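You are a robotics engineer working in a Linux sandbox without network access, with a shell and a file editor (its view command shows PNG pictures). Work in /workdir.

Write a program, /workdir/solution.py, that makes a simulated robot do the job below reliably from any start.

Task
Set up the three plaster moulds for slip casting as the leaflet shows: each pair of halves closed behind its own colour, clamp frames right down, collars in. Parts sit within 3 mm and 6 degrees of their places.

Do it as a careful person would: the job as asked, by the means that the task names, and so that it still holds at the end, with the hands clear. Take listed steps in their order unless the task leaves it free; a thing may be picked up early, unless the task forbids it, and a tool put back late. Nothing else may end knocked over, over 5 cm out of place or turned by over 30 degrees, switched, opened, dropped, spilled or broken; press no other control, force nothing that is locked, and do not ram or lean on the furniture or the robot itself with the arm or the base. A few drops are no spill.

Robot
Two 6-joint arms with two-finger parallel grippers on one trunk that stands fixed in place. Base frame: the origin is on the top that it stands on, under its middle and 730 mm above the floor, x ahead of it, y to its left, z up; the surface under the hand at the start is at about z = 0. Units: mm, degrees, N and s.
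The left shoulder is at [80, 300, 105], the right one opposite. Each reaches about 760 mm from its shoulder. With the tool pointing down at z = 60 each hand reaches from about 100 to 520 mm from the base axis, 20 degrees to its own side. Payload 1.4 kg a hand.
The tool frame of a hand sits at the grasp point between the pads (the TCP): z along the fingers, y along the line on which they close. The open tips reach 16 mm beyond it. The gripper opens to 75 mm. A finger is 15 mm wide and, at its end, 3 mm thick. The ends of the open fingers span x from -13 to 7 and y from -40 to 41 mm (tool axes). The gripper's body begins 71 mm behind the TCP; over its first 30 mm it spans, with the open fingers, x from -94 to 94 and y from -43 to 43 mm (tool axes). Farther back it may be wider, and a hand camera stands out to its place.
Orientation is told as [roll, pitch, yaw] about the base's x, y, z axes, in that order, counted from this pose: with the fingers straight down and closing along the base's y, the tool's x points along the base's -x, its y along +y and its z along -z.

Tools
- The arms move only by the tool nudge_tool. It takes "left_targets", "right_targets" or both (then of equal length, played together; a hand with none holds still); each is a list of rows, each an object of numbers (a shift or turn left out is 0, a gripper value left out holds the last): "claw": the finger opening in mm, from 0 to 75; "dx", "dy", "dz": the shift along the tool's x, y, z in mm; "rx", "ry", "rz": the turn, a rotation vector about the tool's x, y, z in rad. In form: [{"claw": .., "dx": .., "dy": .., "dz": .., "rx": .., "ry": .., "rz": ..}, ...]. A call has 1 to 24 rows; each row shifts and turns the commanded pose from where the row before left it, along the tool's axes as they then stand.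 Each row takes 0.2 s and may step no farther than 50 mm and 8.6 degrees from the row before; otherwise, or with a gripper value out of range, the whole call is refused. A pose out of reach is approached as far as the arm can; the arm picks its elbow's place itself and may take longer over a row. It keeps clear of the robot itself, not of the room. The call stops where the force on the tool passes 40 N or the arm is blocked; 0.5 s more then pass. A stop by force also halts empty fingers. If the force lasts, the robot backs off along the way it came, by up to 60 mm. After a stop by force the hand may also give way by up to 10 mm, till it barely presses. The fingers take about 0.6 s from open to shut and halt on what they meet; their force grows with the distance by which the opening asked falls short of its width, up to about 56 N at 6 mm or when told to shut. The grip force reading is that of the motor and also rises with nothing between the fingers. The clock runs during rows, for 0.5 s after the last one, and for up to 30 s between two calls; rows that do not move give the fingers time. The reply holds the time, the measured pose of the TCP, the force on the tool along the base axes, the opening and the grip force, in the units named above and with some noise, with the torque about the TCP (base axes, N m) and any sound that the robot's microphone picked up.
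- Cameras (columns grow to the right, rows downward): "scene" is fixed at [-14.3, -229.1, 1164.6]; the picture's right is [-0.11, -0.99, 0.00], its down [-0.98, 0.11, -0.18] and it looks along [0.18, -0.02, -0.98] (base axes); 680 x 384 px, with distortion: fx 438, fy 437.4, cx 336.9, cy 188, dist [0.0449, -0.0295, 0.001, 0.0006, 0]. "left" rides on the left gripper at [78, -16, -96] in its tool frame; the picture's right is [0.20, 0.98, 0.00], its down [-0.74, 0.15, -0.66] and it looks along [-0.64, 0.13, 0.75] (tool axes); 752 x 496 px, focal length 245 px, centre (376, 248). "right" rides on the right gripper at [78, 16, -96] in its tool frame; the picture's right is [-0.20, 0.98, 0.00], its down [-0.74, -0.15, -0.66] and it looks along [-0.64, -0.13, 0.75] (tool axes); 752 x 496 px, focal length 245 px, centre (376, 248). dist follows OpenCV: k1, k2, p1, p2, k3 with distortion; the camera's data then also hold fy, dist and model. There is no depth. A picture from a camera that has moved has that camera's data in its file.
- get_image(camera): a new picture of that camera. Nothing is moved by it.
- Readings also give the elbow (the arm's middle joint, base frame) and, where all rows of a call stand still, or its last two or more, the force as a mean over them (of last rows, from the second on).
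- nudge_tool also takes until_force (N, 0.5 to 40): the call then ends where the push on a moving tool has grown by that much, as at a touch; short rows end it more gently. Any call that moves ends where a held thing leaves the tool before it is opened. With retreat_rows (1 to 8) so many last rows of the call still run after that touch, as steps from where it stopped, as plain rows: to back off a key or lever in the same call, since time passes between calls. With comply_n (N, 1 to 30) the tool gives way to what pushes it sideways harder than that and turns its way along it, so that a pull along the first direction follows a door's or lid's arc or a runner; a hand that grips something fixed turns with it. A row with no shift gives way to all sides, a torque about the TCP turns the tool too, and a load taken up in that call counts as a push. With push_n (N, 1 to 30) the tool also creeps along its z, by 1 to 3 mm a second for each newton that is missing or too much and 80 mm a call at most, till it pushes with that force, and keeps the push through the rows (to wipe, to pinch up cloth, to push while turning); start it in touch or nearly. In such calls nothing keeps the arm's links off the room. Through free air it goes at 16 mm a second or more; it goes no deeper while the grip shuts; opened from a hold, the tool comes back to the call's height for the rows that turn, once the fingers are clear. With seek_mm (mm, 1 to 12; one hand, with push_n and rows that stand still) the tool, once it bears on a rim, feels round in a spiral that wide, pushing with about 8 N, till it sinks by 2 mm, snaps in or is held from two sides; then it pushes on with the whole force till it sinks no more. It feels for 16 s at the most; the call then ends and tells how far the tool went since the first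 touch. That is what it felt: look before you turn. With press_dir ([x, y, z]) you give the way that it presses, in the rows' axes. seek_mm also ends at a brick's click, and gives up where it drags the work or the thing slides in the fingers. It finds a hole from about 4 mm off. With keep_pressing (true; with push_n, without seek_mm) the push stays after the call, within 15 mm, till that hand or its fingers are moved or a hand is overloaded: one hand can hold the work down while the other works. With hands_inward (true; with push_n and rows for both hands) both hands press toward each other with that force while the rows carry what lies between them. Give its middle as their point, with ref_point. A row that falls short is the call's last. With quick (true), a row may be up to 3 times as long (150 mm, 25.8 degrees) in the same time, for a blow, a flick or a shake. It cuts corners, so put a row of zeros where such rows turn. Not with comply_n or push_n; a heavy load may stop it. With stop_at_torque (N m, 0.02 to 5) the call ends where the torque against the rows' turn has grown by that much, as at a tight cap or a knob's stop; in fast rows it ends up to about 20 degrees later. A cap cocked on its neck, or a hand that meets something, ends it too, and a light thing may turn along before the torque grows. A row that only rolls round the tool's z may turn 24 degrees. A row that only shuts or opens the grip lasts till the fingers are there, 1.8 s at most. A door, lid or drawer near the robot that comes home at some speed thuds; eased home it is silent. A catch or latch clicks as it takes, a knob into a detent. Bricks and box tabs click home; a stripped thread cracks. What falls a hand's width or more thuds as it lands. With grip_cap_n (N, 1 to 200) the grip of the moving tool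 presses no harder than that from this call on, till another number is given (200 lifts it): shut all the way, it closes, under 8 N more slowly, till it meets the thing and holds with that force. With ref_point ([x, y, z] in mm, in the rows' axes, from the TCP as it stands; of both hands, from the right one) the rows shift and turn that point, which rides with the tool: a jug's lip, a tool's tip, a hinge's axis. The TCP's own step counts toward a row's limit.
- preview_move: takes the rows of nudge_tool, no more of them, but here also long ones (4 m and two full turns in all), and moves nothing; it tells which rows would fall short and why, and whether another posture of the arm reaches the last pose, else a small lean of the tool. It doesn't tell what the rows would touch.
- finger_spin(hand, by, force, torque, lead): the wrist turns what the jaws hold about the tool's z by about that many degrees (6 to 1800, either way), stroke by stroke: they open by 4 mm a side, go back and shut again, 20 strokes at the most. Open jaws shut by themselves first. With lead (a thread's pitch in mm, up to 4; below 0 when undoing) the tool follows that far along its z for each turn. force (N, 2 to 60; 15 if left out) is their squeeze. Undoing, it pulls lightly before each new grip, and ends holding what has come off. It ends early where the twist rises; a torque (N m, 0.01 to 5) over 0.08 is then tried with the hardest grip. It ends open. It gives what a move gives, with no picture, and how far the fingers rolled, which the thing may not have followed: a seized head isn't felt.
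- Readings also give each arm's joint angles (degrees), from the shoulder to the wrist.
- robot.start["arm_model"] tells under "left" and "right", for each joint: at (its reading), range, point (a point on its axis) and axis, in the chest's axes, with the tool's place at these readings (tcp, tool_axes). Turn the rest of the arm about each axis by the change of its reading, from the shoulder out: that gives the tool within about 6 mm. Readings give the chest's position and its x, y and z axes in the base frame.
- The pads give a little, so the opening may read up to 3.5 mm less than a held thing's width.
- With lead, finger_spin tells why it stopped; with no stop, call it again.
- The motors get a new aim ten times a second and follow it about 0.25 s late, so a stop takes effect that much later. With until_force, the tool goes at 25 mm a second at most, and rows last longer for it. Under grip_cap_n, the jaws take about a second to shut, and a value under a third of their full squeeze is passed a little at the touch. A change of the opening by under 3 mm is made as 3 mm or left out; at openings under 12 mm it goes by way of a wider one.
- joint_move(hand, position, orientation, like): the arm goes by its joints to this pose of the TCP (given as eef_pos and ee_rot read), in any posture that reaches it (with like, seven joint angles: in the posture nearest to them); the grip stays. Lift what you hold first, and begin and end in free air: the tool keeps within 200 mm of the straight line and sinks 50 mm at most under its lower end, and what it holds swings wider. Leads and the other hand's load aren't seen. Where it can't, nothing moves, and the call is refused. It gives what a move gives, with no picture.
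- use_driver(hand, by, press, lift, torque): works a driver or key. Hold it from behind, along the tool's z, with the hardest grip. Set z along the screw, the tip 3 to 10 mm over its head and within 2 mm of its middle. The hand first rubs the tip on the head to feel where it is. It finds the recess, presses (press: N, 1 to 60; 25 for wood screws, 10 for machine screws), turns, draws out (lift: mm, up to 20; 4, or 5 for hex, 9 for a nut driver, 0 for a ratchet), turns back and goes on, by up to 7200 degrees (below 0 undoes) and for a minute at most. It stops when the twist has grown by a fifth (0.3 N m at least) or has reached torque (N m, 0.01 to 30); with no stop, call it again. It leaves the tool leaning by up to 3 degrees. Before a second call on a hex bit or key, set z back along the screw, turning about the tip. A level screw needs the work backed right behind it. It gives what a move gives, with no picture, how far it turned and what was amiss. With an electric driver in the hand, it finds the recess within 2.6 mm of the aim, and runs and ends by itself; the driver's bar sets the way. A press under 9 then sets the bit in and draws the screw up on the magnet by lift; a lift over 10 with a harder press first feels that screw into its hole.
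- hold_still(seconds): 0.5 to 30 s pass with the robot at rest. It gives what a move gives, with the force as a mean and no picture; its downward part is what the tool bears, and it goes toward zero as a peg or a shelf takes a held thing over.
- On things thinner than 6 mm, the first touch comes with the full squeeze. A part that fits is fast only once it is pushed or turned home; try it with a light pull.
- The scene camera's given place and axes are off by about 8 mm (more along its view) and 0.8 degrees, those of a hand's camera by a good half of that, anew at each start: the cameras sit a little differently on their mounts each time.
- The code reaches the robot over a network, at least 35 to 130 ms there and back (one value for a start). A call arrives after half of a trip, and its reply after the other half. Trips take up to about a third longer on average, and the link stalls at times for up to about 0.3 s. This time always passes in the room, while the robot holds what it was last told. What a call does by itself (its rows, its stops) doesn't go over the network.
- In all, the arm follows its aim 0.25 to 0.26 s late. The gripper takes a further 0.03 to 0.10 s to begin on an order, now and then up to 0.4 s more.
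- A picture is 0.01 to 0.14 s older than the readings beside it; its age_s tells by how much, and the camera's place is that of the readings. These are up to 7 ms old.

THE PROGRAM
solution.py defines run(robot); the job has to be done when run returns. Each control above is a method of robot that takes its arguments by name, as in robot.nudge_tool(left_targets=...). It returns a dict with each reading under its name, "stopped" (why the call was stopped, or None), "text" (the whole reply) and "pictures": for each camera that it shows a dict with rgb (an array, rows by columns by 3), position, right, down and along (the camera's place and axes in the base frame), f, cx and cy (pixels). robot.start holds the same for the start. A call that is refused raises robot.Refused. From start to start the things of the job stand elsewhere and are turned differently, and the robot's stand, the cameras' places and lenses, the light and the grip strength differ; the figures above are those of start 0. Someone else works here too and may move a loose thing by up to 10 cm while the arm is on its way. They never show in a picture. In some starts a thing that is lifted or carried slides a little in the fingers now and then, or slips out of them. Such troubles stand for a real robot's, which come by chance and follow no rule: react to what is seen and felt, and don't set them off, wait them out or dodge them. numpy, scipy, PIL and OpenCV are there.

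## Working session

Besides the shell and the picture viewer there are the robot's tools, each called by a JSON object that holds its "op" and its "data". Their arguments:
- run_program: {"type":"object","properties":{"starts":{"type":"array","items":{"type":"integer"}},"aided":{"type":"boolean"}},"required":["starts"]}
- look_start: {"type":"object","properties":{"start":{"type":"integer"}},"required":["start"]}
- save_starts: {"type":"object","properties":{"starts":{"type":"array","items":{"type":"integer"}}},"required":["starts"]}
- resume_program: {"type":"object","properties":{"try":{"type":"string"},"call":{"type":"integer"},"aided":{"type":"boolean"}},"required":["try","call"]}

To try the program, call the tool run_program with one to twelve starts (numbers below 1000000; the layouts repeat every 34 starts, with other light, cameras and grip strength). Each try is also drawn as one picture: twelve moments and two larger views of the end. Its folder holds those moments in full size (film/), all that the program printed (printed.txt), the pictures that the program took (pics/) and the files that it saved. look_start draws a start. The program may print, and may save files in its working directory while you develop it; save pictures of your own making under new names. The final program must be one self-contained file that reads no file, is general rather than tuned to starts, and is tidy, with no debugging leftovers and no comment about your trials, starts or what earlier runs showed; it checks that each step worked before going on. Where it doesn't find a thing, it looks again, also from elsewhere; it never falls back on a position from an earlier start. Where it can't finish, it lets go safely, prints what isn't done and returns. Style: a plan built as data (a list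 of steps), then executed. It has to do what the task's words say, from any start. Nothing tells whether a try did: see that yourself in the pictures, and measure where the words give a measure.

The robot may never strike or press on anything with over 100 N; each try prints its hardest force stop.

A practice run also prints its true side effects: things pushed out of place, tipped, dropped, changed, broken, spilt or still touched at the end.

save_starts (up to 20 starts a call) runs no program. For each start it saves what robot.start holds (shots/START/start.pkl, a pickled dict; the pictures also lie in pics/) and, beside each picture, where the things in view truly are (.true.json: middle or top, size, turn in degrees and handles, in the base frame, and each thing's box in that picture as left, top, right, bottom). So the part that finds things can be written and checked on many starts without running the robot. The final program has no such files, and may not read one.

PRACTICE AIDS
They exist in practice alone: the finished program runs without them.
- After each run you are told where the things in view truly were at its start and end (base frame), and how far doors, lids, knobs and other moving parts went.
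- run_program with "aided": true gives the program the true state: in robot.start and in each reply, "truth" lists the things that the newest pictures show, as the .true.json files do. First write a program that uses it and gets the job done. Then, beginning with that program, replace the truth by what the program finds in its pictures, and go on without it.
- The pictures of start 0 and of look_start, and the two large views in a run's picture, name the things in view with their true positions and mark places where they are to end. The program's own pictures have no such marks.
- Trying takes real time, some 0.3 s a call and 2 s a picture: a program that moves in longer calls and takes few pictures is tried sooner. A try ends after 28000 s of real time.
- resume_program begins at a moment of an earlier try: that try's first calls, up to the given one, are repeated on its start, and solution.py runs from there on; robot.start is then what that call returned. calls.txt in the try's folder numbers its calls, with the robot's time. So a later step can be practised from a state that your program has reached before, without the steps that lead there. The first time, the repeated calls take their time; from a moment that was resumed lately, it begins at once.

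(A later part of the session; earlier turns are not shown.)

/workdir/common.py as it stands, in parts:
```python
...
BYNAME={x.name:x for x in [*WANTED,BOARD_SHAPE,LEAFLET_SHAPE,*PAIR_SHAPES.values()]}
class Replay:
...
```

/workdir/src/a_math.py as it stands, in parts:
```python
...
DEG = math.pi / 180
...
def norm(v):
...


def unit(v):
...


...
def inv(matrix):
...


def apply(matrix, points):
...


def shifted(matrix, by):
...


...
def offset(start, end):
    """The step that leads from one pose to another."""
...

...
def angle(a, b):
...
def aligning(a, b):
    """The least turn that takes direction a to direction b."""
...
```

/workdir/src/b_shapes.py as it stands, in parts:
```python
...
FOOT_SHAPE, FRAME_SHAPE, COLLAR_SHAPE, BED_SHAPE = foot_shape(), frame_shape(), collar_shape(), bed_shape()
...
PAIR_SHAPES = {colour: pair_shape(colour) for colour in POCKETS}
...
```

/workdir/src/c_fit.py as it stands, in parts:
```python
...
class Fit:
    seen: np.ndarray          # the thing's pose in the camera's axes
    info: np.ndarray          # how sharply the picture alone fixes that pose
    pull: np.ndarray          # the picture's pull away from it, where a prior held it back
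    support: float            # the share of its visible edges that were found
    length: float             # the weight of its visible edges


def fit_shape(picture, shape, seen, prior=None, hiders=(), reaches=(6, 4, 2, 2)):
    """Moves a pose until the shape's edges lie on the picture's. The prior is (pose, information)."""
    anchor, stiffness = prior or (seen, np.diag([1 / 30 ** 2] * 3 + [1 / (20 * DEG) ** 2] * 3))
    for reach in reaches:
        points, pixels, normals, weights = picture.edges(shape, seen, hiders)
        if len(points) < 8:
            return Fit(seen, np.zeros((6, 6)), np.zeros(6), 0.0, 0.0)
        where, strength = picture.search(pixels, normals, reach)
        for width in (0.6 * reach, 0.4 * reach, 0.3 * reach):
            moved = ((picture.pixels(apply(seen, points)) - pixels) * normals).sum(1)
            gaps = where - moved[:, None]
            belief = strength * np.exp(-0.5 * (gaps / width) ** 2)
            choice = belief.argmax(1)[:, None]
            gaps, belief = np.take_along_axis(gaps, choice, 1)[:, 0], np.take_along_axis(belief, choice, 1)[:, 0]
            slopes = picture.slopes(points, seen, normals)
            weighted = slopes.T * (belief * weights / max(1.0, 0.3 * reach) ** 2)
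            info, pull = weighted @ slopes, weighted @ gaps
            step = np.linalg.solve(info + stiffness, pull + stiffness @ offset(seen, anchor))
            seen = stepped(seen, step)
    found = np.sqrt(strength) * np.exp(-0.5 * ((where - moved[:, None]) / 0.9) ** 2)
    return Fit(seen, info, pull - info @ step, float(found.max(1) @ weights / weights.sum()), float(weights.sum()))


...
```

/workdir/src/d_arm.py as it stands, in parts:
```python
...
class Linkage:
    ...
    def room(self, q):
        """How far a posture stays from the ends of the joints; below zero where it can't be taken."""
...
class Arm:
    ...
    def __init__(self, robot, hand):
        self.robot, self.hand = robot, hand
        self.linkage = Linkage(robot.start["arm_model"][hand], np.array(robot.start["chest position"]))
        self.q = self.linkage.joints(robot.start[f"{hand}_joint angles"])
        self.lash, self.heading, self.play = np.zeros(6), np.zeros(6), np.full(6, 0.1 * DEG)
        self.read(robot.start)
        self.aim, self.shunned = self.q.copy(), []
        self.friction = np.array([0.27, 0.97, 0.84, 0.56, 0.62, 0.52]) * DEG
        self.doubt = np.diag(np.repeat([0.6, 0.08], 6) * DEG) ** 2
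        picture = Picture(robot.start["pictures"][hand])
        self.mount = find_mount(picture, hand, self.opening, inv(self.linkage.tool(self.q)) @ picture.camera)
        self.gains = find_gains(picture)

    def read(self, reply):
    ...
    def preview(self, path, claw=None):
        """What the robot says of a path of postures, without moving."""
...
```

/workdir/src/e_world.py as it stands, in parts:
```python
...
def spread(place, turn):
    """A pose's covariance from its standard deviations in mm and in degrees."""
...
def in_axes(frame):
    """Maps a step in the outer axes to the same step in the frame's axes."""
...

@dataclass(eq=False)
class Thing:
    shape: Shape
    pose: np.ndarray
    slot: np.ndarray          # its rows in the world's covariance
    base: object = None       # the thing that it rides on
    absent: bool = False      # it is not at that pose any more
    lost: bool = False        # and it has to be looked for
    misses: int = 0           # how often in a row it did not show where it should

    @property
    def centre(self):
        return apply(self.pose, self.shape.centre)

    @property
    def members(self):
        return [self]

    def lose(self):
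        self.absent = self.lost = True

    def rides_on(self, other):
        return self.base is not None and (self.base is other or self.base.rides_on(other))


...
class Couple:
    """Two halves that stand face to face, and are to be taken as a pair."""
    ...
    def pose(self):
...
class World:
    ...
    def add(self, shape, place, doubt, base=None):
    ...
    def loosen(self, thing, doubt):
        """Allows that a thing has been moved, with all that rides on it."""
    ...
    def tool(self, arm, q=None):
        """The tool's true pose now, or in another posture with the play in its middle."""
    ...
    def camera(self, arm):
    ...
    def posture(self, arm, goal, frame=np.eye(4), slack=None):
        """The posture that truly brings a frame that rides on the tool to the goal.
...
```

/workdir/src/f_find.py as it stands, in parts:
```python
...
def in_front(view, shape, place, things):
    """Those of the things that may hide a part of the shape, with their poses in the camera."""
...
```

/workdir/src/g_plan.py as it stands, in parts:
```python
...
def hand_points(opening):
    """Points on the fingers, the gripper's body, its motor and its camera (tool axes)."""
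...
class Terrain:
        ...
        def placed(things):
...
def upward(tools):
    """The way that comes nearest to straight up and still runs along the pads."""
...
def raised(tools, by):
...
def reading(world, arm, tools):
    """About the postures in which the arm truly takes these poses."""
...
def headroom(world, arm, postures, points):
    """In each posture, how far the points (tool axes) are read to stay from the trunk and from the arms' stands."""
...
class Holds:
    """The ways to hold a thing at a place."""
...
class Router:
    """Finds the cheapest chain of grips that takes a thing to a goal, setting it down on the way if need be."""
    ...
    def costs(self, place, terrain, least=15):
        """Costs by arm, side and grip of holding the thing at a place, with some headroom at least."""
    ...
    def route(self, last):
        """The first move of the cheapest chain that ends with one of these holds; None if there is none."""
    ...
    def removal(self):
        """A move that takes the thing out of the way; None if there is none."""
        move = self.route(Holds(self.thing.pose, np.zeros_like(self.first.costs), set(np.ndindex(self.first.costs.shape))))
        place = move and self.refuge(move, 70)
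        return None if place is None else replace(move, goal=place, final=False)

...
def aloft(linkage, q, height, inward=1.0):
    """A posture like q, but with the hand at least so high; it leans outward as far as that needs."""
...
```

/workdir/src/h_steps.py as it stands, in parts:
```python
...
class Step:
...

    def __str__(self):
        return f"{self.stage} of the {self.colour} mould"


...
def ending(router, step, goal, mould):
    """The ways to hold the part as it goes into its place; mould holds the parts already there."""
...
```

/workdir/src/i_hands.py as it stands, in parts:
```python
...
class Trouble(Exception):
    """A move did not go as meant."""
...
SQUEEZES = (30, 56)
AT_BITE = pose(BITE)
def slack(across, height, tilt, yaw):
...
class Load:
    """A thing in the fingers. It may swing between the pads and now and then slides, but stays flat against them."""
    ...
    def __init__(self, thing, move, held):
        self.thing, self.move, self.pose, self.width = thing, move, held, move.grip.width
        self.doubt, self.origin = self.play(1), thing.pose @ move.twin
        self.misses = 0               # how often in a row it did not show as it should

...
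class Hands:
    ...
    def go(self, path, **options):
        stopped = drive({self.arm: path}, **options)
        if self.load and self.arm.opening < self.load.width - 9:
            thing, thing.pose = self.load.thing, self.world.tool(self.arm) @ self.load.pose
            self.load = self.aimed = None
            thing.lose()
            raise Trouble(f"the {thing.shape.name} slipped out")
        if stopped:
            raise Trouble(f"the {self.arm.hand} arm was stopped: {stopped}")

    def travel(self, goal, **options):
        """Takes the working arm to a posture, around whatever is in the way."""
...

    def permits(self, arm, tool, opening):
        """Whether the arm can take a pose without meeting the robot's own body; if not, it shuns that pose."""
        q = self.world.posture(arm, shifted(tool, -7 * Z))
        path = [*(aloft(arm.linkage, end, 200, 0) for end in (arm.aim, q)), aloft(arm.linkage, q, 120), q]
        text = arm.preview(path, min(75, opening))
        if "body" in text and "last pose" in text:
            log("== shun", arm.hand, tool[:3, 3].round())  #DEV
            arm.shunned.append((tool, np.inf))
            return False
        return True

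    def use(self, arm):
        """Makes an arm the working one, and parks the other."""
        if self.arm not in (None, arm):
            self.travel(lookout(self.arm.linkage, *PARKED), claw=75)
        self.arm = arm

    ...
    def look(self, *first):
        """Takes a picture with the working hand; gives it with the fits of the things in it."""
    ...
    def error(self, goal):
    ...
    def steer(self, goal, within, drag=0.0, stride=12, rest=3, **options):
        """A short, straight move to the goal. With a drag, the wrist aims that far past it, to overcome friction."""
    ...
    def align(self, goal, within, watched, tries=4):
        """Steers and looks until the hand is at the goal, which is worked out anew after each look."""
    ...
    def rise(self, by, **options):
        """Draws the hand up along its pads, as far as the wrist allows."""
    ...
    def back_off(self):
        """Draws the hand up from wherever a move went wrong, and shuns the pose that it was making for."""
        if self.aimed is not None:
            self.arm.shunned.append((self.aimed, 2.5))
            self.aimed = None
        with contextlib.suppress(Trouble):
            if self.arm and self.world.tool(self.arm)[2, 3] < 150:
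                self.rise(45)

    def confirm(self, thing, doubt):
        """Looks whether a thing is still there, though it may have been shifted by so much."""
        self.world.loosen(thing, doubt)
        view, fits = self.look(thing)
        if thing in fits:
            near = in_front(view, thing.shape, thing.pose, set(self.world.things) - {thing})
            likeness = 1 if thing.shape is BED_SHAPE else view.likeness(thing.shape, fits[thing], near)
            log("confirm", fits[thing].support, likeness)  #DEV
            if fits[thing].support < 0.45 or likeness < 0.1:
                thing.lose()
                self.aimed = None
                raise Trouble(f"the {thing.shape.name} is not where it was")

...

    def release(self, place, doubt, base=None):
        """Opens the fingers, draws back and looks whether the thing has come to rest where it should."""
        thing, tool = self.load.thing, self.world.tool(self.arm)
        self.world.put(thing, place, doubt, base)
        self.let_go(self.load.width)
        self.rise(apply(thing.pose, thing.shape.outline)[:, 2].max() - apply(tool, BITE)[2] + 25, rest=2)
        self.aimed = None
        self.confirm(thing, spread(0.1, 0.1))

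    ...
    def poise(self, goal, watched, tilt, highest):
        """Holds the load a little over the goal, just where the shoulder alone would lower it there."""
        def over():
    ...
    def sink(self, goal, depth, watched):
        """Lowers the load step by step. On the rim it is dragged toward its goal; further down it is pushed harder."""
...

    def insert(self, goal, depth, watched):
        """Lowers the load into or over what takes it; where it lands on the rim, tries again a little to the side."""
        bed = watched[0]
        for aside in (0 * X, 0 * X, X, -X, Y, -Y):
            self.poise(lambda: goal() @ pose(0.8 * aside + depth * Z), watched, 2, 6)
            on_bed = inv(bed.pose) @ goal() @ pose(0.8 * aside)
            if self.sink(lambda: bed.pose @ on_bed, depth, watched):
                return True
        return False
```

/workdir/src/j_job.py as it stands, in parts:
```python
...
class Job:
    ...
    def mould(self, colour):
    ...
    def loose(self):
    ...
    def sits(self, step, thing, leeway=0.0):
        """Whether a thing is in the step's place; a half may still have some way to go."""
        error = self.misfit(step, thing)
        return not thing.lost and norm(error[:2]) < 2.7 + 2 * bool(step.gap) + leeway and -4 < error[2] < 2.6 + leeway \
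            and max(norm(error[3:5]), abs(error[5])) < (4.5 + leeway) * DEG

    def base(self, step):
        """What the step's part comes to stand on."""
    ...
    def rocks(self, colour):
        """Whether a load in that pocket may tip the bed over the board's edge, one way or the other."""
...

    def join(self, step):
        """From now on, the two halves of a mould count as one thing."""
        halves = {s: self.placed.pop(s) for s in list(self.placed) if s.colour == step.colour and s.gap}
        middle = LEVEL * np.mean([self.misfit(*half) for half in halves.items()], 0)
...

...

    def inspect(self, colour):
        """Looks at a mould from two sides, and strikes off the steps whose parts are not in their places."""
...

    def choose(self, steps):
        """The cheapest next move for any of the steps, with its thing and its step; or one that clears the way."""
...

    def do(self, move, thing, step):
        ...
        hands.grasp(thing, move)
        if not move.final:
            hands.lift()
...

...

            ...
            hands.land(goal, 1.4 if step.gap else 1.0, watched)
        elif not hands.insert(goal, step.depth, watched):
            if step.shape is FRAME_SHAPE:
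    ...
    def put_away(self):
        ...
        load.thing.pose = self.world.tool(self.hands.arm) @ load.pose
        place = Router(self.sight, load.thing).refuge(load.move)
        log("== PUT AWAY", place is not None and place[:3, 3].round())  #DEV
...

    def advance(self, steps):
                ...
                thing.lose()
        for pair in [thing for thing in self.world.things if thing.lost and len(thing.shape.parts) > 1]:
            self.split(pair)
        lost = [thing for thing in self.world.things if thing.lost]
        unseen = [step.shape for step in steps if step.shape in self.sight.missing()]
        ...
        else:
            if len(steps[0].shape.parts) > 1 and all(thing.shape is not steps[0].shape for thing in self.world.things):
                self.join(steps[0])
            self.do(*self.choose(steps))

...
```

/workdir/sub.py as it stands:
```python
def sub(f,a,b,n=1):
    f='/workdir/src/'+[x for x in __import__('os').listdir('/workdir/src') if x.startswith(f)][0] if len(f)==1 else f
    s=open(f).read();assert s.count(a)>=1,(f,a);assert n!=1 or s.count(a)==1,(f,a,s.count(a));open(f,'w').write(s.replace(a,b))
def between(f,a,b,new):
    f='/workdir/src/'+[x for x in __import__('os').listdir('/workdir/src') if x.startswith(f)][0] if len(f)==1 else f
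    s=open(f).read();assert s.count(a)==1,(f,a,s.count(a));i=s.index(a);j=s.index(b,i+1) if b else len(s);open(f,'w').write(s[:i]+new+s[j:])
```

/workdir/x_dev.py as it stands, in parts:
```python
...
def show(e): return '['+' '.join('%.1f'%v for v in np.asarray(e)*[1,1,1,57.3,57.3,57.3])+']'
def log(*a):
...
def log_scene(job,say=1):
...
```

```bash
cd /workdir && export OMP_NUM_THREADS=1 OPENBLAS_NUM_THREADS=1 && python - <<'E'
exec(open('sub.py').read())
sub('g','''self.route(Holds(self.thing.pose, np.zeros_like(self.first.costs), set(np.ndindex(self.first.costs.shape))))''','self.route(self.first)')
sub('g','''@dataclass(eq=False)
class Grip:
    pose: np.ndarray          # the tool in the thing's axes
    width: float
    cost: float

    @property
    def opening(self):
        return opening_for(self.width)


def opening_for(width):
    return min(75, width + 15)
''','''@dataclass(eq=False)
class Grip:
    pose: np.ndarray          # the tool in the thing's axes
    width: float
    cost: float

    @property
    def opening(self):
        return self.width + 15
''')
between('i','    def permits(self','    def use(self','''    def over(self, arm, tool, height):
        """A posture so high over a pose of the tool: straight over it, if the wrist allows."""
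        high = raised(tool, height)
        q = self.world.posture(arm, high)
        if arm.linkage.room(q) < 3 * DEG or norm(offset(self.world.tool(arm, q), high)) > 1:
            q = aloft(arm.linkage, self.world.posture(arm, tool), high[2, 3])
        return q

    def permits(self, arm, tool, opening):
        """Whether the robot would take the parked arm down to a pose."""
        top = self.over(arm, tool, 65)
        path = [aloft(arm.linkage, q, 200, inward) for q, inward in ((arm.aim, 0), (top, 0), (top, 1))]
        path += [top, *(self.world.posture(arm, raised(tool, height)) for height in (25, 0))]
        return "short" not in arm.preview(path, opening)

    def risk(self, arm, tool, opening):
        """The cost of a pose at which the robot would balk, or nearly, for coming too close to its own body."""
        if headroom(self.world, arm, reading(self.world, arm, tool[None]), hand_points(opening))[0] > 100:
            return 0
        for known, risk in arm.risks:
            if (np.abs(offset(known, tool)) < slack(2, 2, 2, 2)).all():
                return risk
        self.use(None)
        stand = min([0 * X, *(other.linkage.base for other in self.arms)], key=lambda base: norm(base - tool[:3, 3]))
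        nearer = shifted(tool, 5 * unit((stand - tool[:3, 3]) * (1, 1, 0)) - 4 * Z)
        risk = np.inf if not self.permits(arm, tool, opening) else 0 if self.permits(arm, nearer, opening) else 6
        log("== risk", arm.hand, tool[:3, 3].round(), tool[:3, 2].round(1), risk)  #DEV
        arm.risks.append((tool, risk))
        return risk

''')
sub('d','self.aim, self.shunned = self.q.copy(), []','self.aim, self.shunned, self.risks = self.q.copy(), [], []')
sub('i','self.arm.shunned.append((self.aimed, 2.5))','self.arm.shunned.append(self.aimed)')
between('i','    def confirm(self','    def release(self','''    def confirm(self, whole, doubt):
        """Looks whether a thing is still there, though it may have been shifted by so much."""
        for thing in whole.members:
            self.world.loosen(thing, doubt)
        view, fits = self.look(*whole.members)
        for thing in set(whole.members) & set(fits):
            near = in_front(view, thing.shape, thing.pose, set(self.world.things) - {thing})
            likeness = 1 if thing.shape is BED_SHAPE else view.likeness(thing.shape, fits[thing], near)
            log("confirm", fits[thing].support, likeness)  #DEV
            if fits[thing].support < 0.45 or likeness < 0.1:
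                thing.lose()
                self.aimed = None
                raise Trouble(f"the {thing.shape.name} is not where it was")

    def straddle(self, thing, move):
        """Brings the open fingers down on both sides of a thing."""
        def goal(height=0.0):
            return raised(thing.pose @ move.twin @ move.grip.pose, height) @ AT_BITE

        def clear():
            return ((apply(thing.pose, thing.shape.outline) - goal()[:3, 3]) @ upward(goal())).max() + 10

        self.aimed, paired = goal() @ inv(AT_BITE), len(thing.shape.parts) > 1
        self.travel(self.over(self.arm, self.aimed, clear() + 45), claw=move.grip.opening, rest=2)
        self.confirm(thing, spread((4, 4, 0.2), (0.2, 0.2, 4)) / (1 + 5 * paired))
        self.steer(goal(clear() + 6), None, stride=20)
        self.confirm(thing, spread((1.5, 1.5, 0.2), (0.2, 0.2, 1.5)) / (1 + 5 * paired))
        if not self.align(lambda: goal(clear() + 6), slack(2.5, 6, 3, 3), thing.members, 3):
            raise Trouble(f"the fingers can't be brought over the {thing.shape.name}")
        self.steer(goal(1), None)
        self.confirm(thing, spread((1, 1, 0.2), (0.2, 0.2, 1)) / (1 + 5 * paired))
        if not self.align(goal, slack(0.9, 2, 2, 1.2) if paired else slack(1.4, 1.6, 3, 2.5), thing.members, 3):
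            raise Trouble(f"the fingers don't get down beside the {thing.shape.name}")

    def grasp(self, thing, move):
        """Takes hold of a thing and gives its pose in the tool's axes; None if the fingers don't close to its width."""
        self.use(move.arm)
        self.straddle(thing, move)
        grip = move.grip
        bite, meant = inv(thing.pose @ move.twin) @ self.world.tool(self.arm) @ AT_BITE, grip.pose @ AT_BITE
        across = meant[:3, 1].round()
        bite = shifted(bite, across * (across @ (meant - bite)[:3, 3]))
        for squeeze in SQUEEZES:
            self.go([self.arm.link], claw=0, rest=4, free=False, grip_cap_n=squeeze)
            excess = self.arm.opening - grip.width
            log("closed", self.arm.opening, show(in_axes(meant) @ offset(meant, bite)))  #DEV
            if -6 < excess < (0.3 if grip.width > 40 else 4.5):
                if excess < 0.3:
                    bite[:3, :3] = aligning(bite[:3, 1], across) @ bite[:3, :3]
                return AT_BITE @ inv(bite)
        self.let_go(grip)
        return None

    def lift(self):
        self.rise(28, rest=2)
        self.look()

    def let_go(self, grip):
        self.load = None
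        self.go([], free=False)
        self.go([self.arm.link], claw=grip.opening, rest=3, free=False)

''')
sub('i','self.let_go(self.load.width)','self.let_go(self.load.move.grip)',2)
sub('i','''        self.thing, self.move, self.pose, self.width = thing, move, held, move.grip.width
''','''        self.thing, self.move, self.pose, thing.absent = thing, move, held, True
''')
sub('i','self.arm.opening < self.load.width - 9','self.arm.opening < self.load.move.grip.width - 9')
between('i','    def insert(self',None,'''    def insert(self, goal, depth, watched, tries):
        """Lowers the load into or over what takes it.

        Where it lands on the rim, tries again nearer to the camera and farther off, as distance is what shows least.
        """
        bed, far = watched[0], unit(self.world.camera(self.arm)[:3, 2] @ goal()[:3, :3] * (1, 1, 0))
        for aside in [0 * far, -1.3 * far, 1.3 * far, 0 * far, -2.3 * far][:tries]:
            self.poise(lambda: goal() @ pose(aside + depth * Z), watched, 2, 6)
            on_bed = inv(bed.pose) @ goal() @ pose(aside)
            if self.sink(lambda: bed.pose @ on_bed, depth, watched):
                return True
        return False
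''')

between('j','    def join(self','    def inspect(self','''    def halves(self, colour):
        return [self.step("left half", colour), self.step("right half", colour)]

    def join(self, step, couple):
        """From now on, the two halves of a mould count as one thing."""
        self.world.things = [thing for thing in self.world.things if thing not in couple.members]
        for half in self.halves(step.colour):
            del self.placed[half]
        return self.world.add(step.shape, couple.pose, spread((1, 1, 0.3), 0.5), self.base(step))

    def split(self, step, pair):
        """A pair that may have come apart counts as two halves again."""
        log("== SPLIT", step.colour)  #DEV
        self.world.things.remove(pair)
        for half in self.halves(step.colour):
            place = pair.pose @ pose(turn=half.place[:3, :3]) @ pose(-0.5 * X)
            self.placed[half] = self.world.add(half.shape, place, spread((2, 1, 0.5), (0.5, 0.5, 2)), self.base(half))
        self.doubted.add(step.colour)

    def undo(self, step):
        """Strikes off a step, and the later ones of the same mould."""
        log("== UNDO", step)  #DEV
        order = [other for steps in self.stages for other in steps if other.colour == step.colour]
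        for other in reversed(order[order.index(step):]):
            self.done.discard(other)
            self.placed.pop(other, None)
            for pair in [thing for thing in self.world.things if other.pairs and thing.shape is other.shape]:
                self.split(other, pair)

''')
between('j','    def choose(self','''        if not move.final:''','''    def candidates(self, steps):
        """The things that the steps could be done with, and those on the bed that have to be cleared away first."""
        strays, shapes = self.strays(), [step.shape for step in steps]
        if steps[0].pairs and not strays:
            return [Couple(step.shape, [self.placed[half] for half in self.halves(step.colour)]) for step in steps], []
        wanted = [thing for thing in strays or self.loose() if thing.shape in shapes]
        return wanted, [thing for thing in strays if thing not in wanted
                        or sum(norm((thing.centre - other.centre)[:2]) < 60 for other in strays) > 1]

    def choose(self, steps):
        """The cheapest next move for any of the steps, with its thing and its step; or one that clears the way."""
        (wanted, blocking), options = self.candidates(steps), []
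        for thing in () if blocking else wanted:
            router = Router(self.sight, thing, self.hands.risk)
            for step in (step for step in steps if step.shape is thing.shape):
                move = router.route(ending(router, step, self.bed.pose @ step.place, self.mould(step.colour)))
                if move:
                    options.append((move.cost + 6 * self.rocks(step.colour), move, thing, step))
        if not options:
            near = [thing for thing in self.loose() if any(0 < norm(thing.centre - w.centre) < 100 for w in wanted)]
            moves = {thing: Router(self.sight, thing, self.hands.risk).removal() for thing in blocking[:1] or near}
            options = [(move.cost, move, thing, None) for thing, move in moves.items() if move]
        if not options:
            raise Trouble(f"there is no way to do the {steps[0]}")
        return min(options, key=lambda option: option[0])[1:]

    def take(self, move, thing, step):
        """Gets a thing into the fingers; two halves are pressed shut by that, and become a pair."""
        couple = isinstance(thing, Couple)
        if couple:
            self.doubted.add(step.colour)
        held = self.hands.grasp(thing, move)
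        if held is None:
            self.undo(self.step("right half", step.colour)) if couple else thing.lose()
            raise Trouble(f"the {thing.shape.name} was not gripped well")
        self.hands.load = Load(self.join(step, thing) if couple else thing, move, held)

    def do(self, move, thing, step):
        hands, bed = self.hands, self.bed
        log("== DO", step or thing.shape.name, move.arm.hand, move.final, round(move.cost, 1), thing.centre.round(), round(angle(move.grip.pose[:3, 2], -Z) / DEG), move.grip.width); log_scene(self, 0)  #DEV
        self.take(move, thing, step)
        thing = hands.load.thing
''')
sub('j','''        elif not hands.insert(goal, step.depth, watched):''','''        elif not hands.insert(goal, step.depth, watched, 3 if step.shape is FRAME_SHAPE else 5):''')
sub('j','Router(self.sight, load.thing).refuge','Router(self.sight, load.thing, self.hands.risk).refuge')
sub('j','''        for pair in [thing for thing in self.world.things if thing.lost and len(thing.shape.parts) > 1]:
            self.split(pair)
''','''        for colour, shape in PAIR_SHAPES.items():
            if any(thing.lost and thing.shape is shape for thing in self.world.things):
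                return self.undo(self.step("closed pair", colour))
''')
sub('j','''            if len(steps[0].shape.parts) > 1 and all(thing.shape is not steps[0].shape for thing in self.world.things):
                self.join(steps[0])
''','')
sub('h','''    def __str__(self):''','''    @property
    def pairs(self):
        return self.shape in PAIR_SHAPES.values()

    def __str__(self):''')
sub('j','norm(error[:2]) < 2.7 + 2 * bool(step.gap)','norm(error[:2]) < 2.9 + 2 * bool(step.gap)')
E
cat fake.py | head -80
```

```text
# crude offline robot for code-path tests: fake.py start [slip_prob] [move_prob]
import sys
exec(open('/workdir/common.py').read())
COL={'white':(225,222,212),'orange':(225,120,35),'dark':(54,49,45),'wood':(205,175,115),'brown':(140,108,88),'red':(200,45,45),'green':(45,160,70),'blue':(50,90,200)}
class Refused(Exception): pass
class Fake:
    Refused=Refused
    def __init__(s,st,slip=0,move=0):
        r=f'/workdir/runs/009_start{st}';s.start=survey_run(r)[0].start;s.rng=np.random.default_rng(1);s.slip,s.move=slip,move
        sc=pickle.load(open(f'/workdir/scenes/{st}.pkl','rb'))
        names={x.name:x for x in [*WANTED,BOARD_SHAPE,LEAFLET_SHAPE]}
        s.things=[[names[n],T.copy()] for n,T in sc['things']]
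        s.L={h:Linkage(s.start['arm_model'][h],np.array(s.start['chest position'])) for h in HANDS}
        s.q={h:s.L[h].joints(s.start[f'{h}_joint angles']) for h in HANDS};s.cmd={h:s.L[h].tool(s.q[h]) for h in HANDS}
        s.mount={h:Arm(s,h).mount for h in HANDS};s.open={h:75. for h in HANDS};s.held={};s.clock=0
        s.nom={h:inv(s.cmd[h])@Picture(s.start['pictures'][h]).camera for h in HANDS}
        s.w=World([Arm(s,h) for h in HANDS])
    def true(s,h):
        a=s.w.arms[HANDS.index(h)];return s.w.tool(a,s.q[h])
    def reply(s):
        r=dict(stopped=None,text='',clock=s.clock)
        for h in HANDS:
            T=s.L[h].tool(s.q[h]);a=np.zeros(7);a[JOINTS]=(s.q[h]*s.L[h].signs+ZERO)/DEG
            r.update({f'{h}_grip_width':s.open[h],f'{h}_contact_force':[0,0,0],f'{h}_finger_force':0,f'{h}_eef_pos':T[:3,3],f'{h}_joint angles':a,f'{h}_ee_rot':Rotation.from_matrix(T[:3,:3]@TOOL_DOWN).as_euler('xyz',degrees=True)})
        return r
    def nudge_tool(s,**k):
        for h in HANDS:
            rows=k.get(f'{h}_targets',[]);assert len(rows)<=24
            for row in rows:
                v=np.array([row.get(n,0) for n in('dx','dy','dz','rx','ry','rz')]);assert norm(v[:3])<=50 and norm(v[3:])<=8.6*DEG,v
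                s.cmd[h]=s.cmd[h]@pose(v[:3],rot(v[3:]));q=s.L[h].solve(s.cmd[h]);assert s.L[h].room(q)>0,q/DEG
                b=np.array([.27,.97,.85,.58,.63,.52])*DEG*s.w.arms[HANDS.index(h)].burden(q);q0=s.q[h];s.q[h]=np.clip(s.q[h],q-b,q+b)
                T=s.true(h)
                if h in s.held:
                    t,G=s.held[h];bed=next(o[1] for o in s.things if o[0] is BED_SHAPE)
                    for st in sum(_all_steps(),[]):
                        if st.shape is t[0] and norm(((bed@st.place)-T@G)[:2,3])<5:
                            while ((T@G)-bed@st.place)[2,3]<0: s.q[h][1]-=.02*DEG;T=s.true(h)
                    t[1]=T@G
                    if s.rng.random()<s.slip: s.drop(h,True);s.open[h]=0;print('FAKE slip');return dict(s.reply(),stopped='left')
                if 'claw' in row:
                    if row['claw']<5:
                        s.open[h]=0.;t=min(s.things,key=lambda t:norm(apply(t[1],t[0].centre)-T[:3,3]) if t[0].radius<100 else 1e9)
                        tw=[o for o in s.things if o[0] is t[0] and 'half' in t[0].name and norm(o[1][:3,3]-t[1][:3,3])<8]
                        if len(tw)==2 and abs(T[:3,1]@t[1][:3,0])>.9:
                            bed=next(o[1] for o in s.things if o[0] is BED_SHAPE);tw.sort(key=lambda o:-o[1][:3,0]@bed[:3,0]);t=tw[0];t[1][:3,3]=(t[1][:3,3]+tw[1][1][:3,3])/2
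                            t[0]=PAIR_SHAPES[t[0].name.split()[0]];s.things=[o for o in s.things if o is not tw[1]]
                        if norm(apply(t[1],t[0].centre)-T[:3,3])<45:
                            G=inv(T)@t[1]
                            if t[0] is not COLLAR_SHAPE: ax=max([X,-X,Y,-Y],key=lambda a:G[1,:3]@a);c=apply(G,t[0].centre);G=pose(c)@pose(turn=aligning(G[:3,:3]@ax,Y))@pose(-c)@G
                            G[1,3]-=apply(G,t[0].centre)[1];s.held[h]=t,G;s.open[h]=49.3 if 'pair' in t[0].name else np.ptp(apply(G,t[0].outline)[:,1])-2;t[1]=T@G
                    else:
                        s.open[h]=row['claw']
                        if h in s.held: s.drop(h)
        s.clock+=.5+.2*max(len(k.get(f'{h}_targets',[])) for h in HANDS)
        if s.rng.random()<s.move:
            t=s.things[s.rng.integers(len(s.things))]
            if t[0].radius<100 and t[1][2,3]<15 and not any(t is x[0] for x in s.held.values()):
                for _ in range(30):
                    T=stepped(t[1],np.r_[s.rng.uniform(-70,70,2),0,0,0,s.rng.uniform(-1,1)])
                    if on_board(s.things[0][1],T[:3,3])>40 and all(o is t or o[0] is BOARD_SHAPE or np.linalg.norm(apply(o[1],shape_points(o[0]))[:,:2]-T[:2,3],axis=1).min()>55 for o in s.things): T[2,3]=9+t[1][2,3]-apply(t[1],t[0].outline)[:,2].min();t[1]=T;print('FAKE moved',t[0].name);break
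        return s.reply()
    def preview_move(s,**k): return dict(text='every row is in reach')
    def drop(s,h,slip=False):
        t,G=s.held.pop(h);sh,T=t;bed=next(o[1] for o in s.things if o[0] is BED_SHAPE)
        for st in sum(_all_steps(),[]):
            if st.shape is sh and not slip:
                e=min((offset(bed@st.place,T@tw) for tw in sh.twins),key=lambda e:norm(e[3:]))
                if norm(e[:2])<5 and norm(e[3:])<.2: t[1]=stepped(bed@st.place,e*[1,1,0,0,0,1]);return
        up=max(sh.ups,key=lambda a:T[2,:3]@a);T=pose(T[:3,3],aligning(T[:3,:3]@up,Z)@T[:3,:3])
        while any(o is not t and o[0] is not BOARD_SHAPE and np.linalg.norm(apply(o[1],shape_points(o[0]))[:,:2]-apply(T,sh.centre)[:2],axis=1).min()<(42 if slip else 20) for o in s.things): T[:2,3]+=s.rng.normal(0,10,2)
        T[2,3]+=9*(on_board(s.things[0][1],T[:3,3])>0)-apply(T,sh.outline)[:,2].min();t[1]=T
    def get_image(s,camera):
        h=camera;C=s.true(h)@s.mount[h];back=inv(C);S=2;f=245*S;W,H=752*S,496*S
        im=np.full((H,W,3),(190,165,110),np.float32);zb=np.zeros((H,W),np.float32);light=unit((.3,.5,.8))
        def face(P,col,bias=1):
            P=apply(back,P);n=unit(np.cross(P[1]-P[0],P[2]-P[0]));d=n@P[0];Q=[]
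            if abs(d)<1e-3: return
            for a,b in zip(P,np.roll(P,-1,0)):
                if a[2]>8: Q.append(a)
```

```bash
cd /workdir && export OMP_NUM_THREADS=1 OPENBLAS_NUM_THREADS=1 && python - <<'E'
exec(open('sub.py').read())
sub('j','''            self.undo(self.step("right half", step.colour)) if couple else thing.lose()
''','''            if couple:
                self.undo(self.step("right half", step.colour))
            else:
                thing.lose()
''')
sub('c','''    support: float            # the share of its visible edges that were found
    length: float             # the weight of its visible edges
''','''    found: np.ndarray         # the weight of the edges that were found: on its side toward -x, and on the other
    shown: np.ndarray         # the same of all its visible edges

    @property
    def length(self):
        return float(self.shown.sum())

    @property
    def support(self):
        return float(self.found.sum() / max(self.length, 1e-6))
''')
sub('c','return Fit(seen, np.zeros((6, 6)), np.zeros(6), 0.0, 0.0)','return Fit(seen, np.zeros((6, 6)), np.zeros(6), np.zeros(2), np.zeros(2))')
sub('c','''    return Fit(seen, info, pull - info @ step, float(found.max(1) @ weights / weights.sum()), float(weights.sum()))''',
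'''    sides = weights * [points[:, 0] <= 0, points[:, 0] > 0]
    return Fit(seen, info, pull - info @ step, sides @ found.max(1), sides.sum(1))''')
E
cat > t_side.py <<'E'
import sys,re
exec(open('common.py').read())
for run in ['018_start62','018_start48','018_start57','018_start35']:
    R=Replay(run);d=R.d;L=open(R.r+'/log.txt').read().split('\n');ns=[];last=[]
    for l in L:
        if l.startswith('look'): last.append(int(l.split()[1]))
        if l.startswith('== SEEN closed'): ns.append((l.split()[6],last[-2:]))
    out=[]
    for c,vs in ns:
        F=np.zeros(2);S=np.zeros(2)
        for n in vs:
            v=R.V[n];p=R.view(n)
            for f in v['fits']:
                if f[0]==c+' pair':
                    hid=[(BYNAME[g[0]],g[4]) for g in v['fits'] if g is not f and g[0]!='board']+[(BYNAME[a],T) for a,T in v['load']]
                    fit=fit_shape(p,BYNAME[f[0]],f[1],(f[1],np.linalg.inv(spread(.3,.3))),hid,(2,));F+=fit.found;S+=fit.shown;P=v['camera']@f[1]
        k=sum('half' in t['name'] and norm(np.array(t['centre'])[:2]-P[:2,3])<17 for t in d['truth'][vs[-1]])
        out.append('%s%d:%d %s/%s'%(c[0],vs[-1],k,(F/np.maximum(S,1)).round(2),S.round()))
    print(run,' | '.join(out))
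E
python t_side.py
```

```text
018_start62 r234:1 [0.86 0.76]/[208. 351.] | g261:1 [0.85 0.74]/[326. 364.] | r282:1 [0.73 0.68]/[104. 238.] | g349:1 [0.85 0.78]/[326. 335.] | r366:2 [0.74 0.69]/[112. 245.] | b368:2 [0.81 0.75]/[111. 107.] | g370:1 [0.82 0.68]/[130. 159.] | g446:1 [0.6  0.64]/[183. 132.] | g543:1 [0.67 0.48]/[192. 142.]
018_start48 g213:1 [0.57 0.78]/[278. 299.] | r315:2 [0.9  0.86]/[252. 237.] | g322:1 [0.71 0.83]/[280. 280.] | r324:2 [0.91 0.87]/[243. 225.]
018_start57 b344:0 [0.74 0.74]/[222.  71.] | r360:1 [0.58 0.67]/[183. 125.] | b362:0 [0.66 0.66]/[123. 121.] | b376:1 [0.61 0.7 ]/[ 98. 124.] | b378:0 [0.55 0.7 ]/[ 93. 130.] | b393:1 [0.61 0.65]/[175.  54.] | g395:1 [0.73 0.91]/[209.  53.]
018_start35 r316:2 [0.81 0.79]/[137. 216.] | r351:1 [0.75 0.65]/[141. 175.] | b432:1 [0.81 0.79]/[329. 371.]
```

```bash
cd /workdir && export OMP_NUM_THREADS=1 OPENBLAS_NUM_THREADS=1 && cat > t_side.py <<'E'
import sys,re
exec(open('common.py').read())
for run,c,a,b in [('018_start62','green',478,545),('018_start48','blue',246,310),('018_start39','green',215,232),('018_start39','blue',228,245),('018_start57','red',243,265)]:
    R=Replay(run);d=R.d;out=[]
    for n in range(a,b):
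        if n not in R.V: continue
        v=R.V[n]
        for f in v['fits']:
            if f[0]==c+' pair':
                p=R.view(n,57 if v['load'] else 73)
                hid=[(BYNAME[g[0]],g[4]) for g in v['fits'] if g is not f and g[0]!='board']+[(BYNAME[a],T) for a,T in v['load']]
                fit=fit_shape(p,BYNAME[f[0]],f[1],(f[1],np.linalg.inv(spread(.3,.3))),hid,(2,))
                out.append('%d%s:%d/%d(%d,%d)'%(n,'L'*bool(v['load']),*(100*fit.found/np.maximum(fit.shown,1)),*fit.shown))
    print(run,' '.join(out))
E
python t_side.py; python tr.py 018_start62 489,499,509,517,522,527,532,537,543
```

```text
018_start62 482:86/84(142,91) 488L:68/68(104,111) 489L:71/66(120,125) 490L:74/69(126,97) 491L:63/61(126,114) 492L:63/63(126,108) 493L:66/57(131,108) 494L:36/68(123,107) 495L:62/37(135,133) 496L:61/40(110,137) 497L:69/34(97,105) 498L:63/34(129,128) 499L:65/31(126,129) 500L:74/50(127,91) 501L:40/60(127,100) 502L:45/52(132,105) 503L:34/62(123,100) 504L:41/64(127,99) 505L:62/27(133,134) 506L:75/39(104,108) 507L:61/21(124,126) 508L:65/25(121,109) 509L:66/24(121,123) 510L:83/26(127,115) 511L:74/23(126,115) 512L:73/29(127,119) 513L:74/21(131,141) 514L:62/18(132,143) 515L:72/18(98,124) 516L:68/13(125,136) 517L:70/13(122,137) 518L:79/27(127,113) 519L:76/26(129,118) 520L:83/22(128,131) 521L:71/20(131,141) 522L:75/10(97,140) 523L:70/11(123,137) 524L:65/25(126,130) 525L:67/20(122,130) 526L:80/25(131,136) 527L:85/24(123,139) 528L:75/27(101,132) 529L:74/31(102,129) 530L:82/31(100,130) 531:92/13(139,89) 536L:86/37(96,116) 537L:83/37(81,119) 538L:78/39(76,98) 539L:72/39(71,99) 540L:79/32(69,101) 541:86/53(71,50) 542:80/56(74,98) 543:57/27(117,43)
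018_start48 250L:80/69(120,130) 251L:81/72(130,142) 252L:83/66(138,149) 253L:81/70(139,151) 254L:79/75(145,158) 255L:79/64(138,151) 256L:84/80(141,153) 257L:80/78(137,147) 258L:79/81(137,141) 259L:88/74(124,119) 260L:87/73(122,120) 261L:88/76(122,125) 262L:85/63(116,136) 263L:90/61(115,125) 264L:89/56(115,100) 265L:90/57(116,100) 266L:91/60(121,105) 267L:86/52(114,96) 268L:75/45(111,134) 269L:75/46(112,125) 270L:88/31(117,137) 271L:87/32(113,139) 272L:88/30(106,117) 273L:88/33(109,130) 274L:89/35(110,129) 275L:88/29(114,135) 276L:87/26(114,135) 277L:88/26(114,135) 278L:89/36(106,110) 279L:90/36(106,110) 280L:88/33(106,110) 281L:90/30(119,122) 282L:90/24(113,116) 283L:88/34(114,136) 284L:95/32(101,142) 285L:89/34(113,142) 286L:95/21(103,144) 287L:90/28(113,134) 288L:91/31(109,133) 289L:87/31(109,132) 290L:90/27(109,128) 291L:64/37(122,143) 292L:53/26(74,135) 293L:93/41(80,142) 294L:89/27(114,135) 295L:89/26(112,116) 296L:88/21(112,123) 297L:87/22(109,124) 298L:86/20(110,112) 299L:64/42(119,120) 300L:83/28(110,133) 301L:51/38(94,136) 302L:76/18(51,158) 303L:83/18(52,158) 304L:37/18(85,141) 305L:30/20(100,143) 306L:32/17(98,143) 307:69/23(23,159)
018_start39 218L:82/85(115,104) 219L:74/74(128,118) 220L:78/71(132,123) 221L:81/82(142,132) 222L:81/79(141,131) 223L:75/78(141,132) 224L:78/74(128,122) 225L:78/76(127,119) 226L:93/89(143,132) 227L:91/88(139,138) 228L:85/91(125,113) 229:79/85(138,138) 230:71/65(12,168) 231:0/70(0,84)
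018_start39 228L:80/82(136,244) 229:82/83(136,240) 234L:75/87(81,242) 235L:74/85(105,169) 236L:91/86(108,186) 237L:89/86(103,229) 238L:75/82(97,224) 239L:78/85(96,211) 240:75/84(106,244)
018_start57 248L:51/78(186,117) 249L:53/73(185,122) 250L:71/42(187,123) 251L:76/15(171,97) 252L:76/39(162,113) 253L:72/65(184,121) 254L:78/58(188,115) 255L:77/50(161,115) 256L:78/59(184,101) 257L:71/68(179,101) 258L:73/67(179,101) 259L:70/72(176,101) 260L:72/73(182,122) 261L:69/65(177,122) 262L:76/80(187,122) 263L:79/90(213,112) 264L:83/88(205,108)
489 bed [190.0, 125.0, 18.0] 172.0 0 r:foot(1.3 1.6 z32 y0 t0) r:short(-11.0 2.9 z61 y-1 t0) r:short(15.4 2.6 z61 y-1 t0) r:frame(2.2 2.7 z70 y-1 t0) r:collar(2.1 3.7 z89 y-34 t0) b:foot(1.6 0.2 z31 y0 t0) b:tall(-12.7 1.3 z73 y0 t0) b:tall(13.6 0.9 z73 y0 t0) b:frame(0.6 0.1 z94 y0 t0) b:collar(-1.5 0.8 z113 y-30 t0) g:foot(0.5 0.7 z31 y0 t0) g:medium(-11.7 1.0 z67 y-1 t0) g:medium(12.7 0.4 z67 y-1 t0) g:frame(0.8 -1.3 z109 y-1 t1)
499 bed [189.0, 125.0, 18.0] 172.0 0 r:foot(0.4 1.5 z32 y0 t0) r:short(-11.9 2.8 z61 y-1 t0) r:short(14.4 2.4 z61 y-1 t0) r:frame(1.2 2.6 z70 y-1 t0) r:collar(2.1 3.7 z89 y-34 t0) b:foot(0.6 0.1 z31 y0 t0) b:tall(-13.7 1.1 z73 y0 t0) b:tall(12.6 0.8 z73 y0 t0) b:frame(-0.6 1.0 z94 y0 t0) b:collar(-1.5 0.8 z113 y-30 t0) g:foot(-0.5 0.6 z31 y0 t0) g:medium(-11.8 2.0 z67 y-5 t0) g:medium(15.1 -2.3 z67 y-7 t0) g:frame(0.6 -0.3 z107 y-2 t1)
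509 bed [189.0, 125.0, 18.0] 172.0 2 r:foot(1.3 1.6 z35 y0 t2) r:short(16.3 2.7 z64 y-1 t2) r:short(-10.0 3.1 z65 y-1 t2) r:frame(4.2 3.0 z74 y-1 t2) r:collar(5.0 4.2 z93 y-34 t2) b:foot(1.6 0.2 z32 y0 t2) b:tall(15.6 1.2 z73 y0 t2) b:tall(-10.7 1.5 z74 y0 t2) b:frame(2.4 1.4 z94 y0 t2) b:collar(2.4 1.4 z113 y-30 t2) g:foot(1.5 0.9 z28 y0 t2) g:medium(20.4 -4.6 z63 y-9 t2) g:medium(-8.8 2.4 z64 y-6 t2) g:frame(4.5 1.3 z106 y-3 t2)
517 bed [189.0, 125.0, 18.0] 172.0 1 r:foot(1.3 1.6 z34 y0 t1) r:short(-11.0 2.9 z63 y-1 t1) r:short(16.3 2.7 z63 y-1 t1) r:frame(3.2 2.9 z72 y-1 t1) r:collar(4.0 4.0 z91 y-34 t1) b:foot(1.6 0.2 z32 y0 t1) b:tall(-11.7 1.4 z73 y0 t1) b:tall(14.6 1.1 z73 y0 t1) b:frame(1.6 0.2 z94 y0 t1) b:collar(0.4 1.1 z113 y-30 t1) g:foot(1.6 -0.1 z30 y0 t1) g:medium(-10.5 0.2 z65 y0 t1) g:medium(22.8 -7.3 z65 y-8 t1) g:frame(3.9 -1.8 z106 y-3 t1)
522 bed [188.0, 125.0, 18.0] 172.0 3 r:foot(1.3 1.6 z36 y0 t3) r:short(16.3 2.7 z65 y-1 t3) r:short(-9.8 2.1 z66 y-1 t3) r:frame(4.2 3.0 z75 y-1 t3) r:collar(5.0 4.2 z94 y-34 t3) b:foot(1.6 0.2 z32 y0 t3) b:tall(15.6 1.2 z73 y0 t3) b:tall(-10.7 1.5 z74 y0 t3) b:frame(3.5 0.5 z94 y0 t3) b:collar(2.6 0.4 z113 y-30 t3) g:foot(1.6 -0.1 z27 y0 t3) g:medium(32.0 -8.0 z61 y-8 t10) g:medium(-9.5 0.3 z63 y-1 t3) g:frame(9.0 -2.1 z101 y-2 t1)
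527 bed [189.0, 125.0, 18.0] 172.0 0 r:foot(1.3 1.6 z32 y0 t0) r:short(-10.8 1.9 z61 y-1 t0) r:short(15.4 2.6 z61 y-1 t0) r:frame(2.2 2.7 z70 y-1 t0) r:collar(3.1 3.9 z89 y-34 t0) b:foot(1.6 0.2 z31 y0 t0) b:tall(-12.7 1.3 z73 y0 t0) b:tall(13.6 0.9 z73 y0 t0) b:frame(0.6 0.1 z94 y0 t0) b:collar(-1.4 -0.2 z113 y-30 t0) g:medium(83.8 -2.7 z28 y0 t119) g:foot(1.8 -1.1 z31 y0 t0) g:medium(-11.4 -0.9 z67 y-1 t0) g:frame(0.9 -2.3 z91 y-3 t1)
532 bed [189.0, 125.0, 18.0] 172.0 0 r:foot(1.3 1.6 z32 y0 t0) r:short(-10.8 1.9 z61 y-1 t0) r:short(15.4 2.6 z61 y-1 t0) r:frame(2.2 2.7 z70 y-1 t0) r:collar(2.1 3.7 z89 y-34 t0) b:foot(1.6 0.2 z31 y0 t0) b:tall(-12.7 1.3 z73 y0 t0) b:tall(13.6 0.9 z73 y0 t0) b:frame(0.6 0.1 z94 y0 t0) b:collar(-1.4 -0.2 z113 y-30 t0) g:foot(0.6 -0.3 z31 y0 t0) g:medium(-12.5 -0.1 z67 y-2 t0) g:frame(-1.2 -1.5 z82 y-2 t0)
537 bed [189.0, 125.0, 18.0] 172.0 0 r:foot(1.3 1.6 z32 y0 t0) r:short(-10.8 1.9 z61 y-1 t0) r:short(15.4 2.6 z61 y-1 t0) r:frame(2.2 2.7 z70 y-1 t0) r:collar(2.1 3.7 z89 y-34 t0) b:foot(1.6 0.2 z31 y0 t0) b:tall(-12.7 1.3 z73 y0 t0) b:tall(13.6 0.9 z73 y0 t0) b:frame(0.6 0.1 z94 y0 t0) b:collar(-1.4 -0.2 z113 y-30 t0) g:foot(0.6 -0.3 z31 y0 t0) g:medium(-12.5 -0.1 z67 y-2 t0) g:frame(-1.2 -1.5 z82 y-2 t0) g:collar(-0.3 -0.4 z112 y12 t2)
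543 bed [189.0, 125.0, 18.0] 172.0 0 r:foot(1.3 1.6 z32 y0 t0) r:short(-11.0 2.9 z61 y-1 t0) r:short(15.4 2.6 z61 y-1 t0) r:frame(2.2 2.7 z70 y-1 t0) r:collar(2.1 3.7 z89 y-34 t0) b:foot(1.6 0.2 z31 y0 t0) b:tall(-12.7 1.3 z73 y0 t0) b:tall(13.6 0.9 z73 y0 t0) b:frame(0.6 0.1 z94 y0 t0) b:collar(-1.4 -0.2 z113 y-29 t0) g:foot(0.6 -0.3 z31 y0 t0) g:medium(-13.5 -0.2 z67 y-2 t0) g:frame(-2.2 -1.7 z82 y-2 t0) g:collar(-0.2 -1.4 z101 y11 t6)
```

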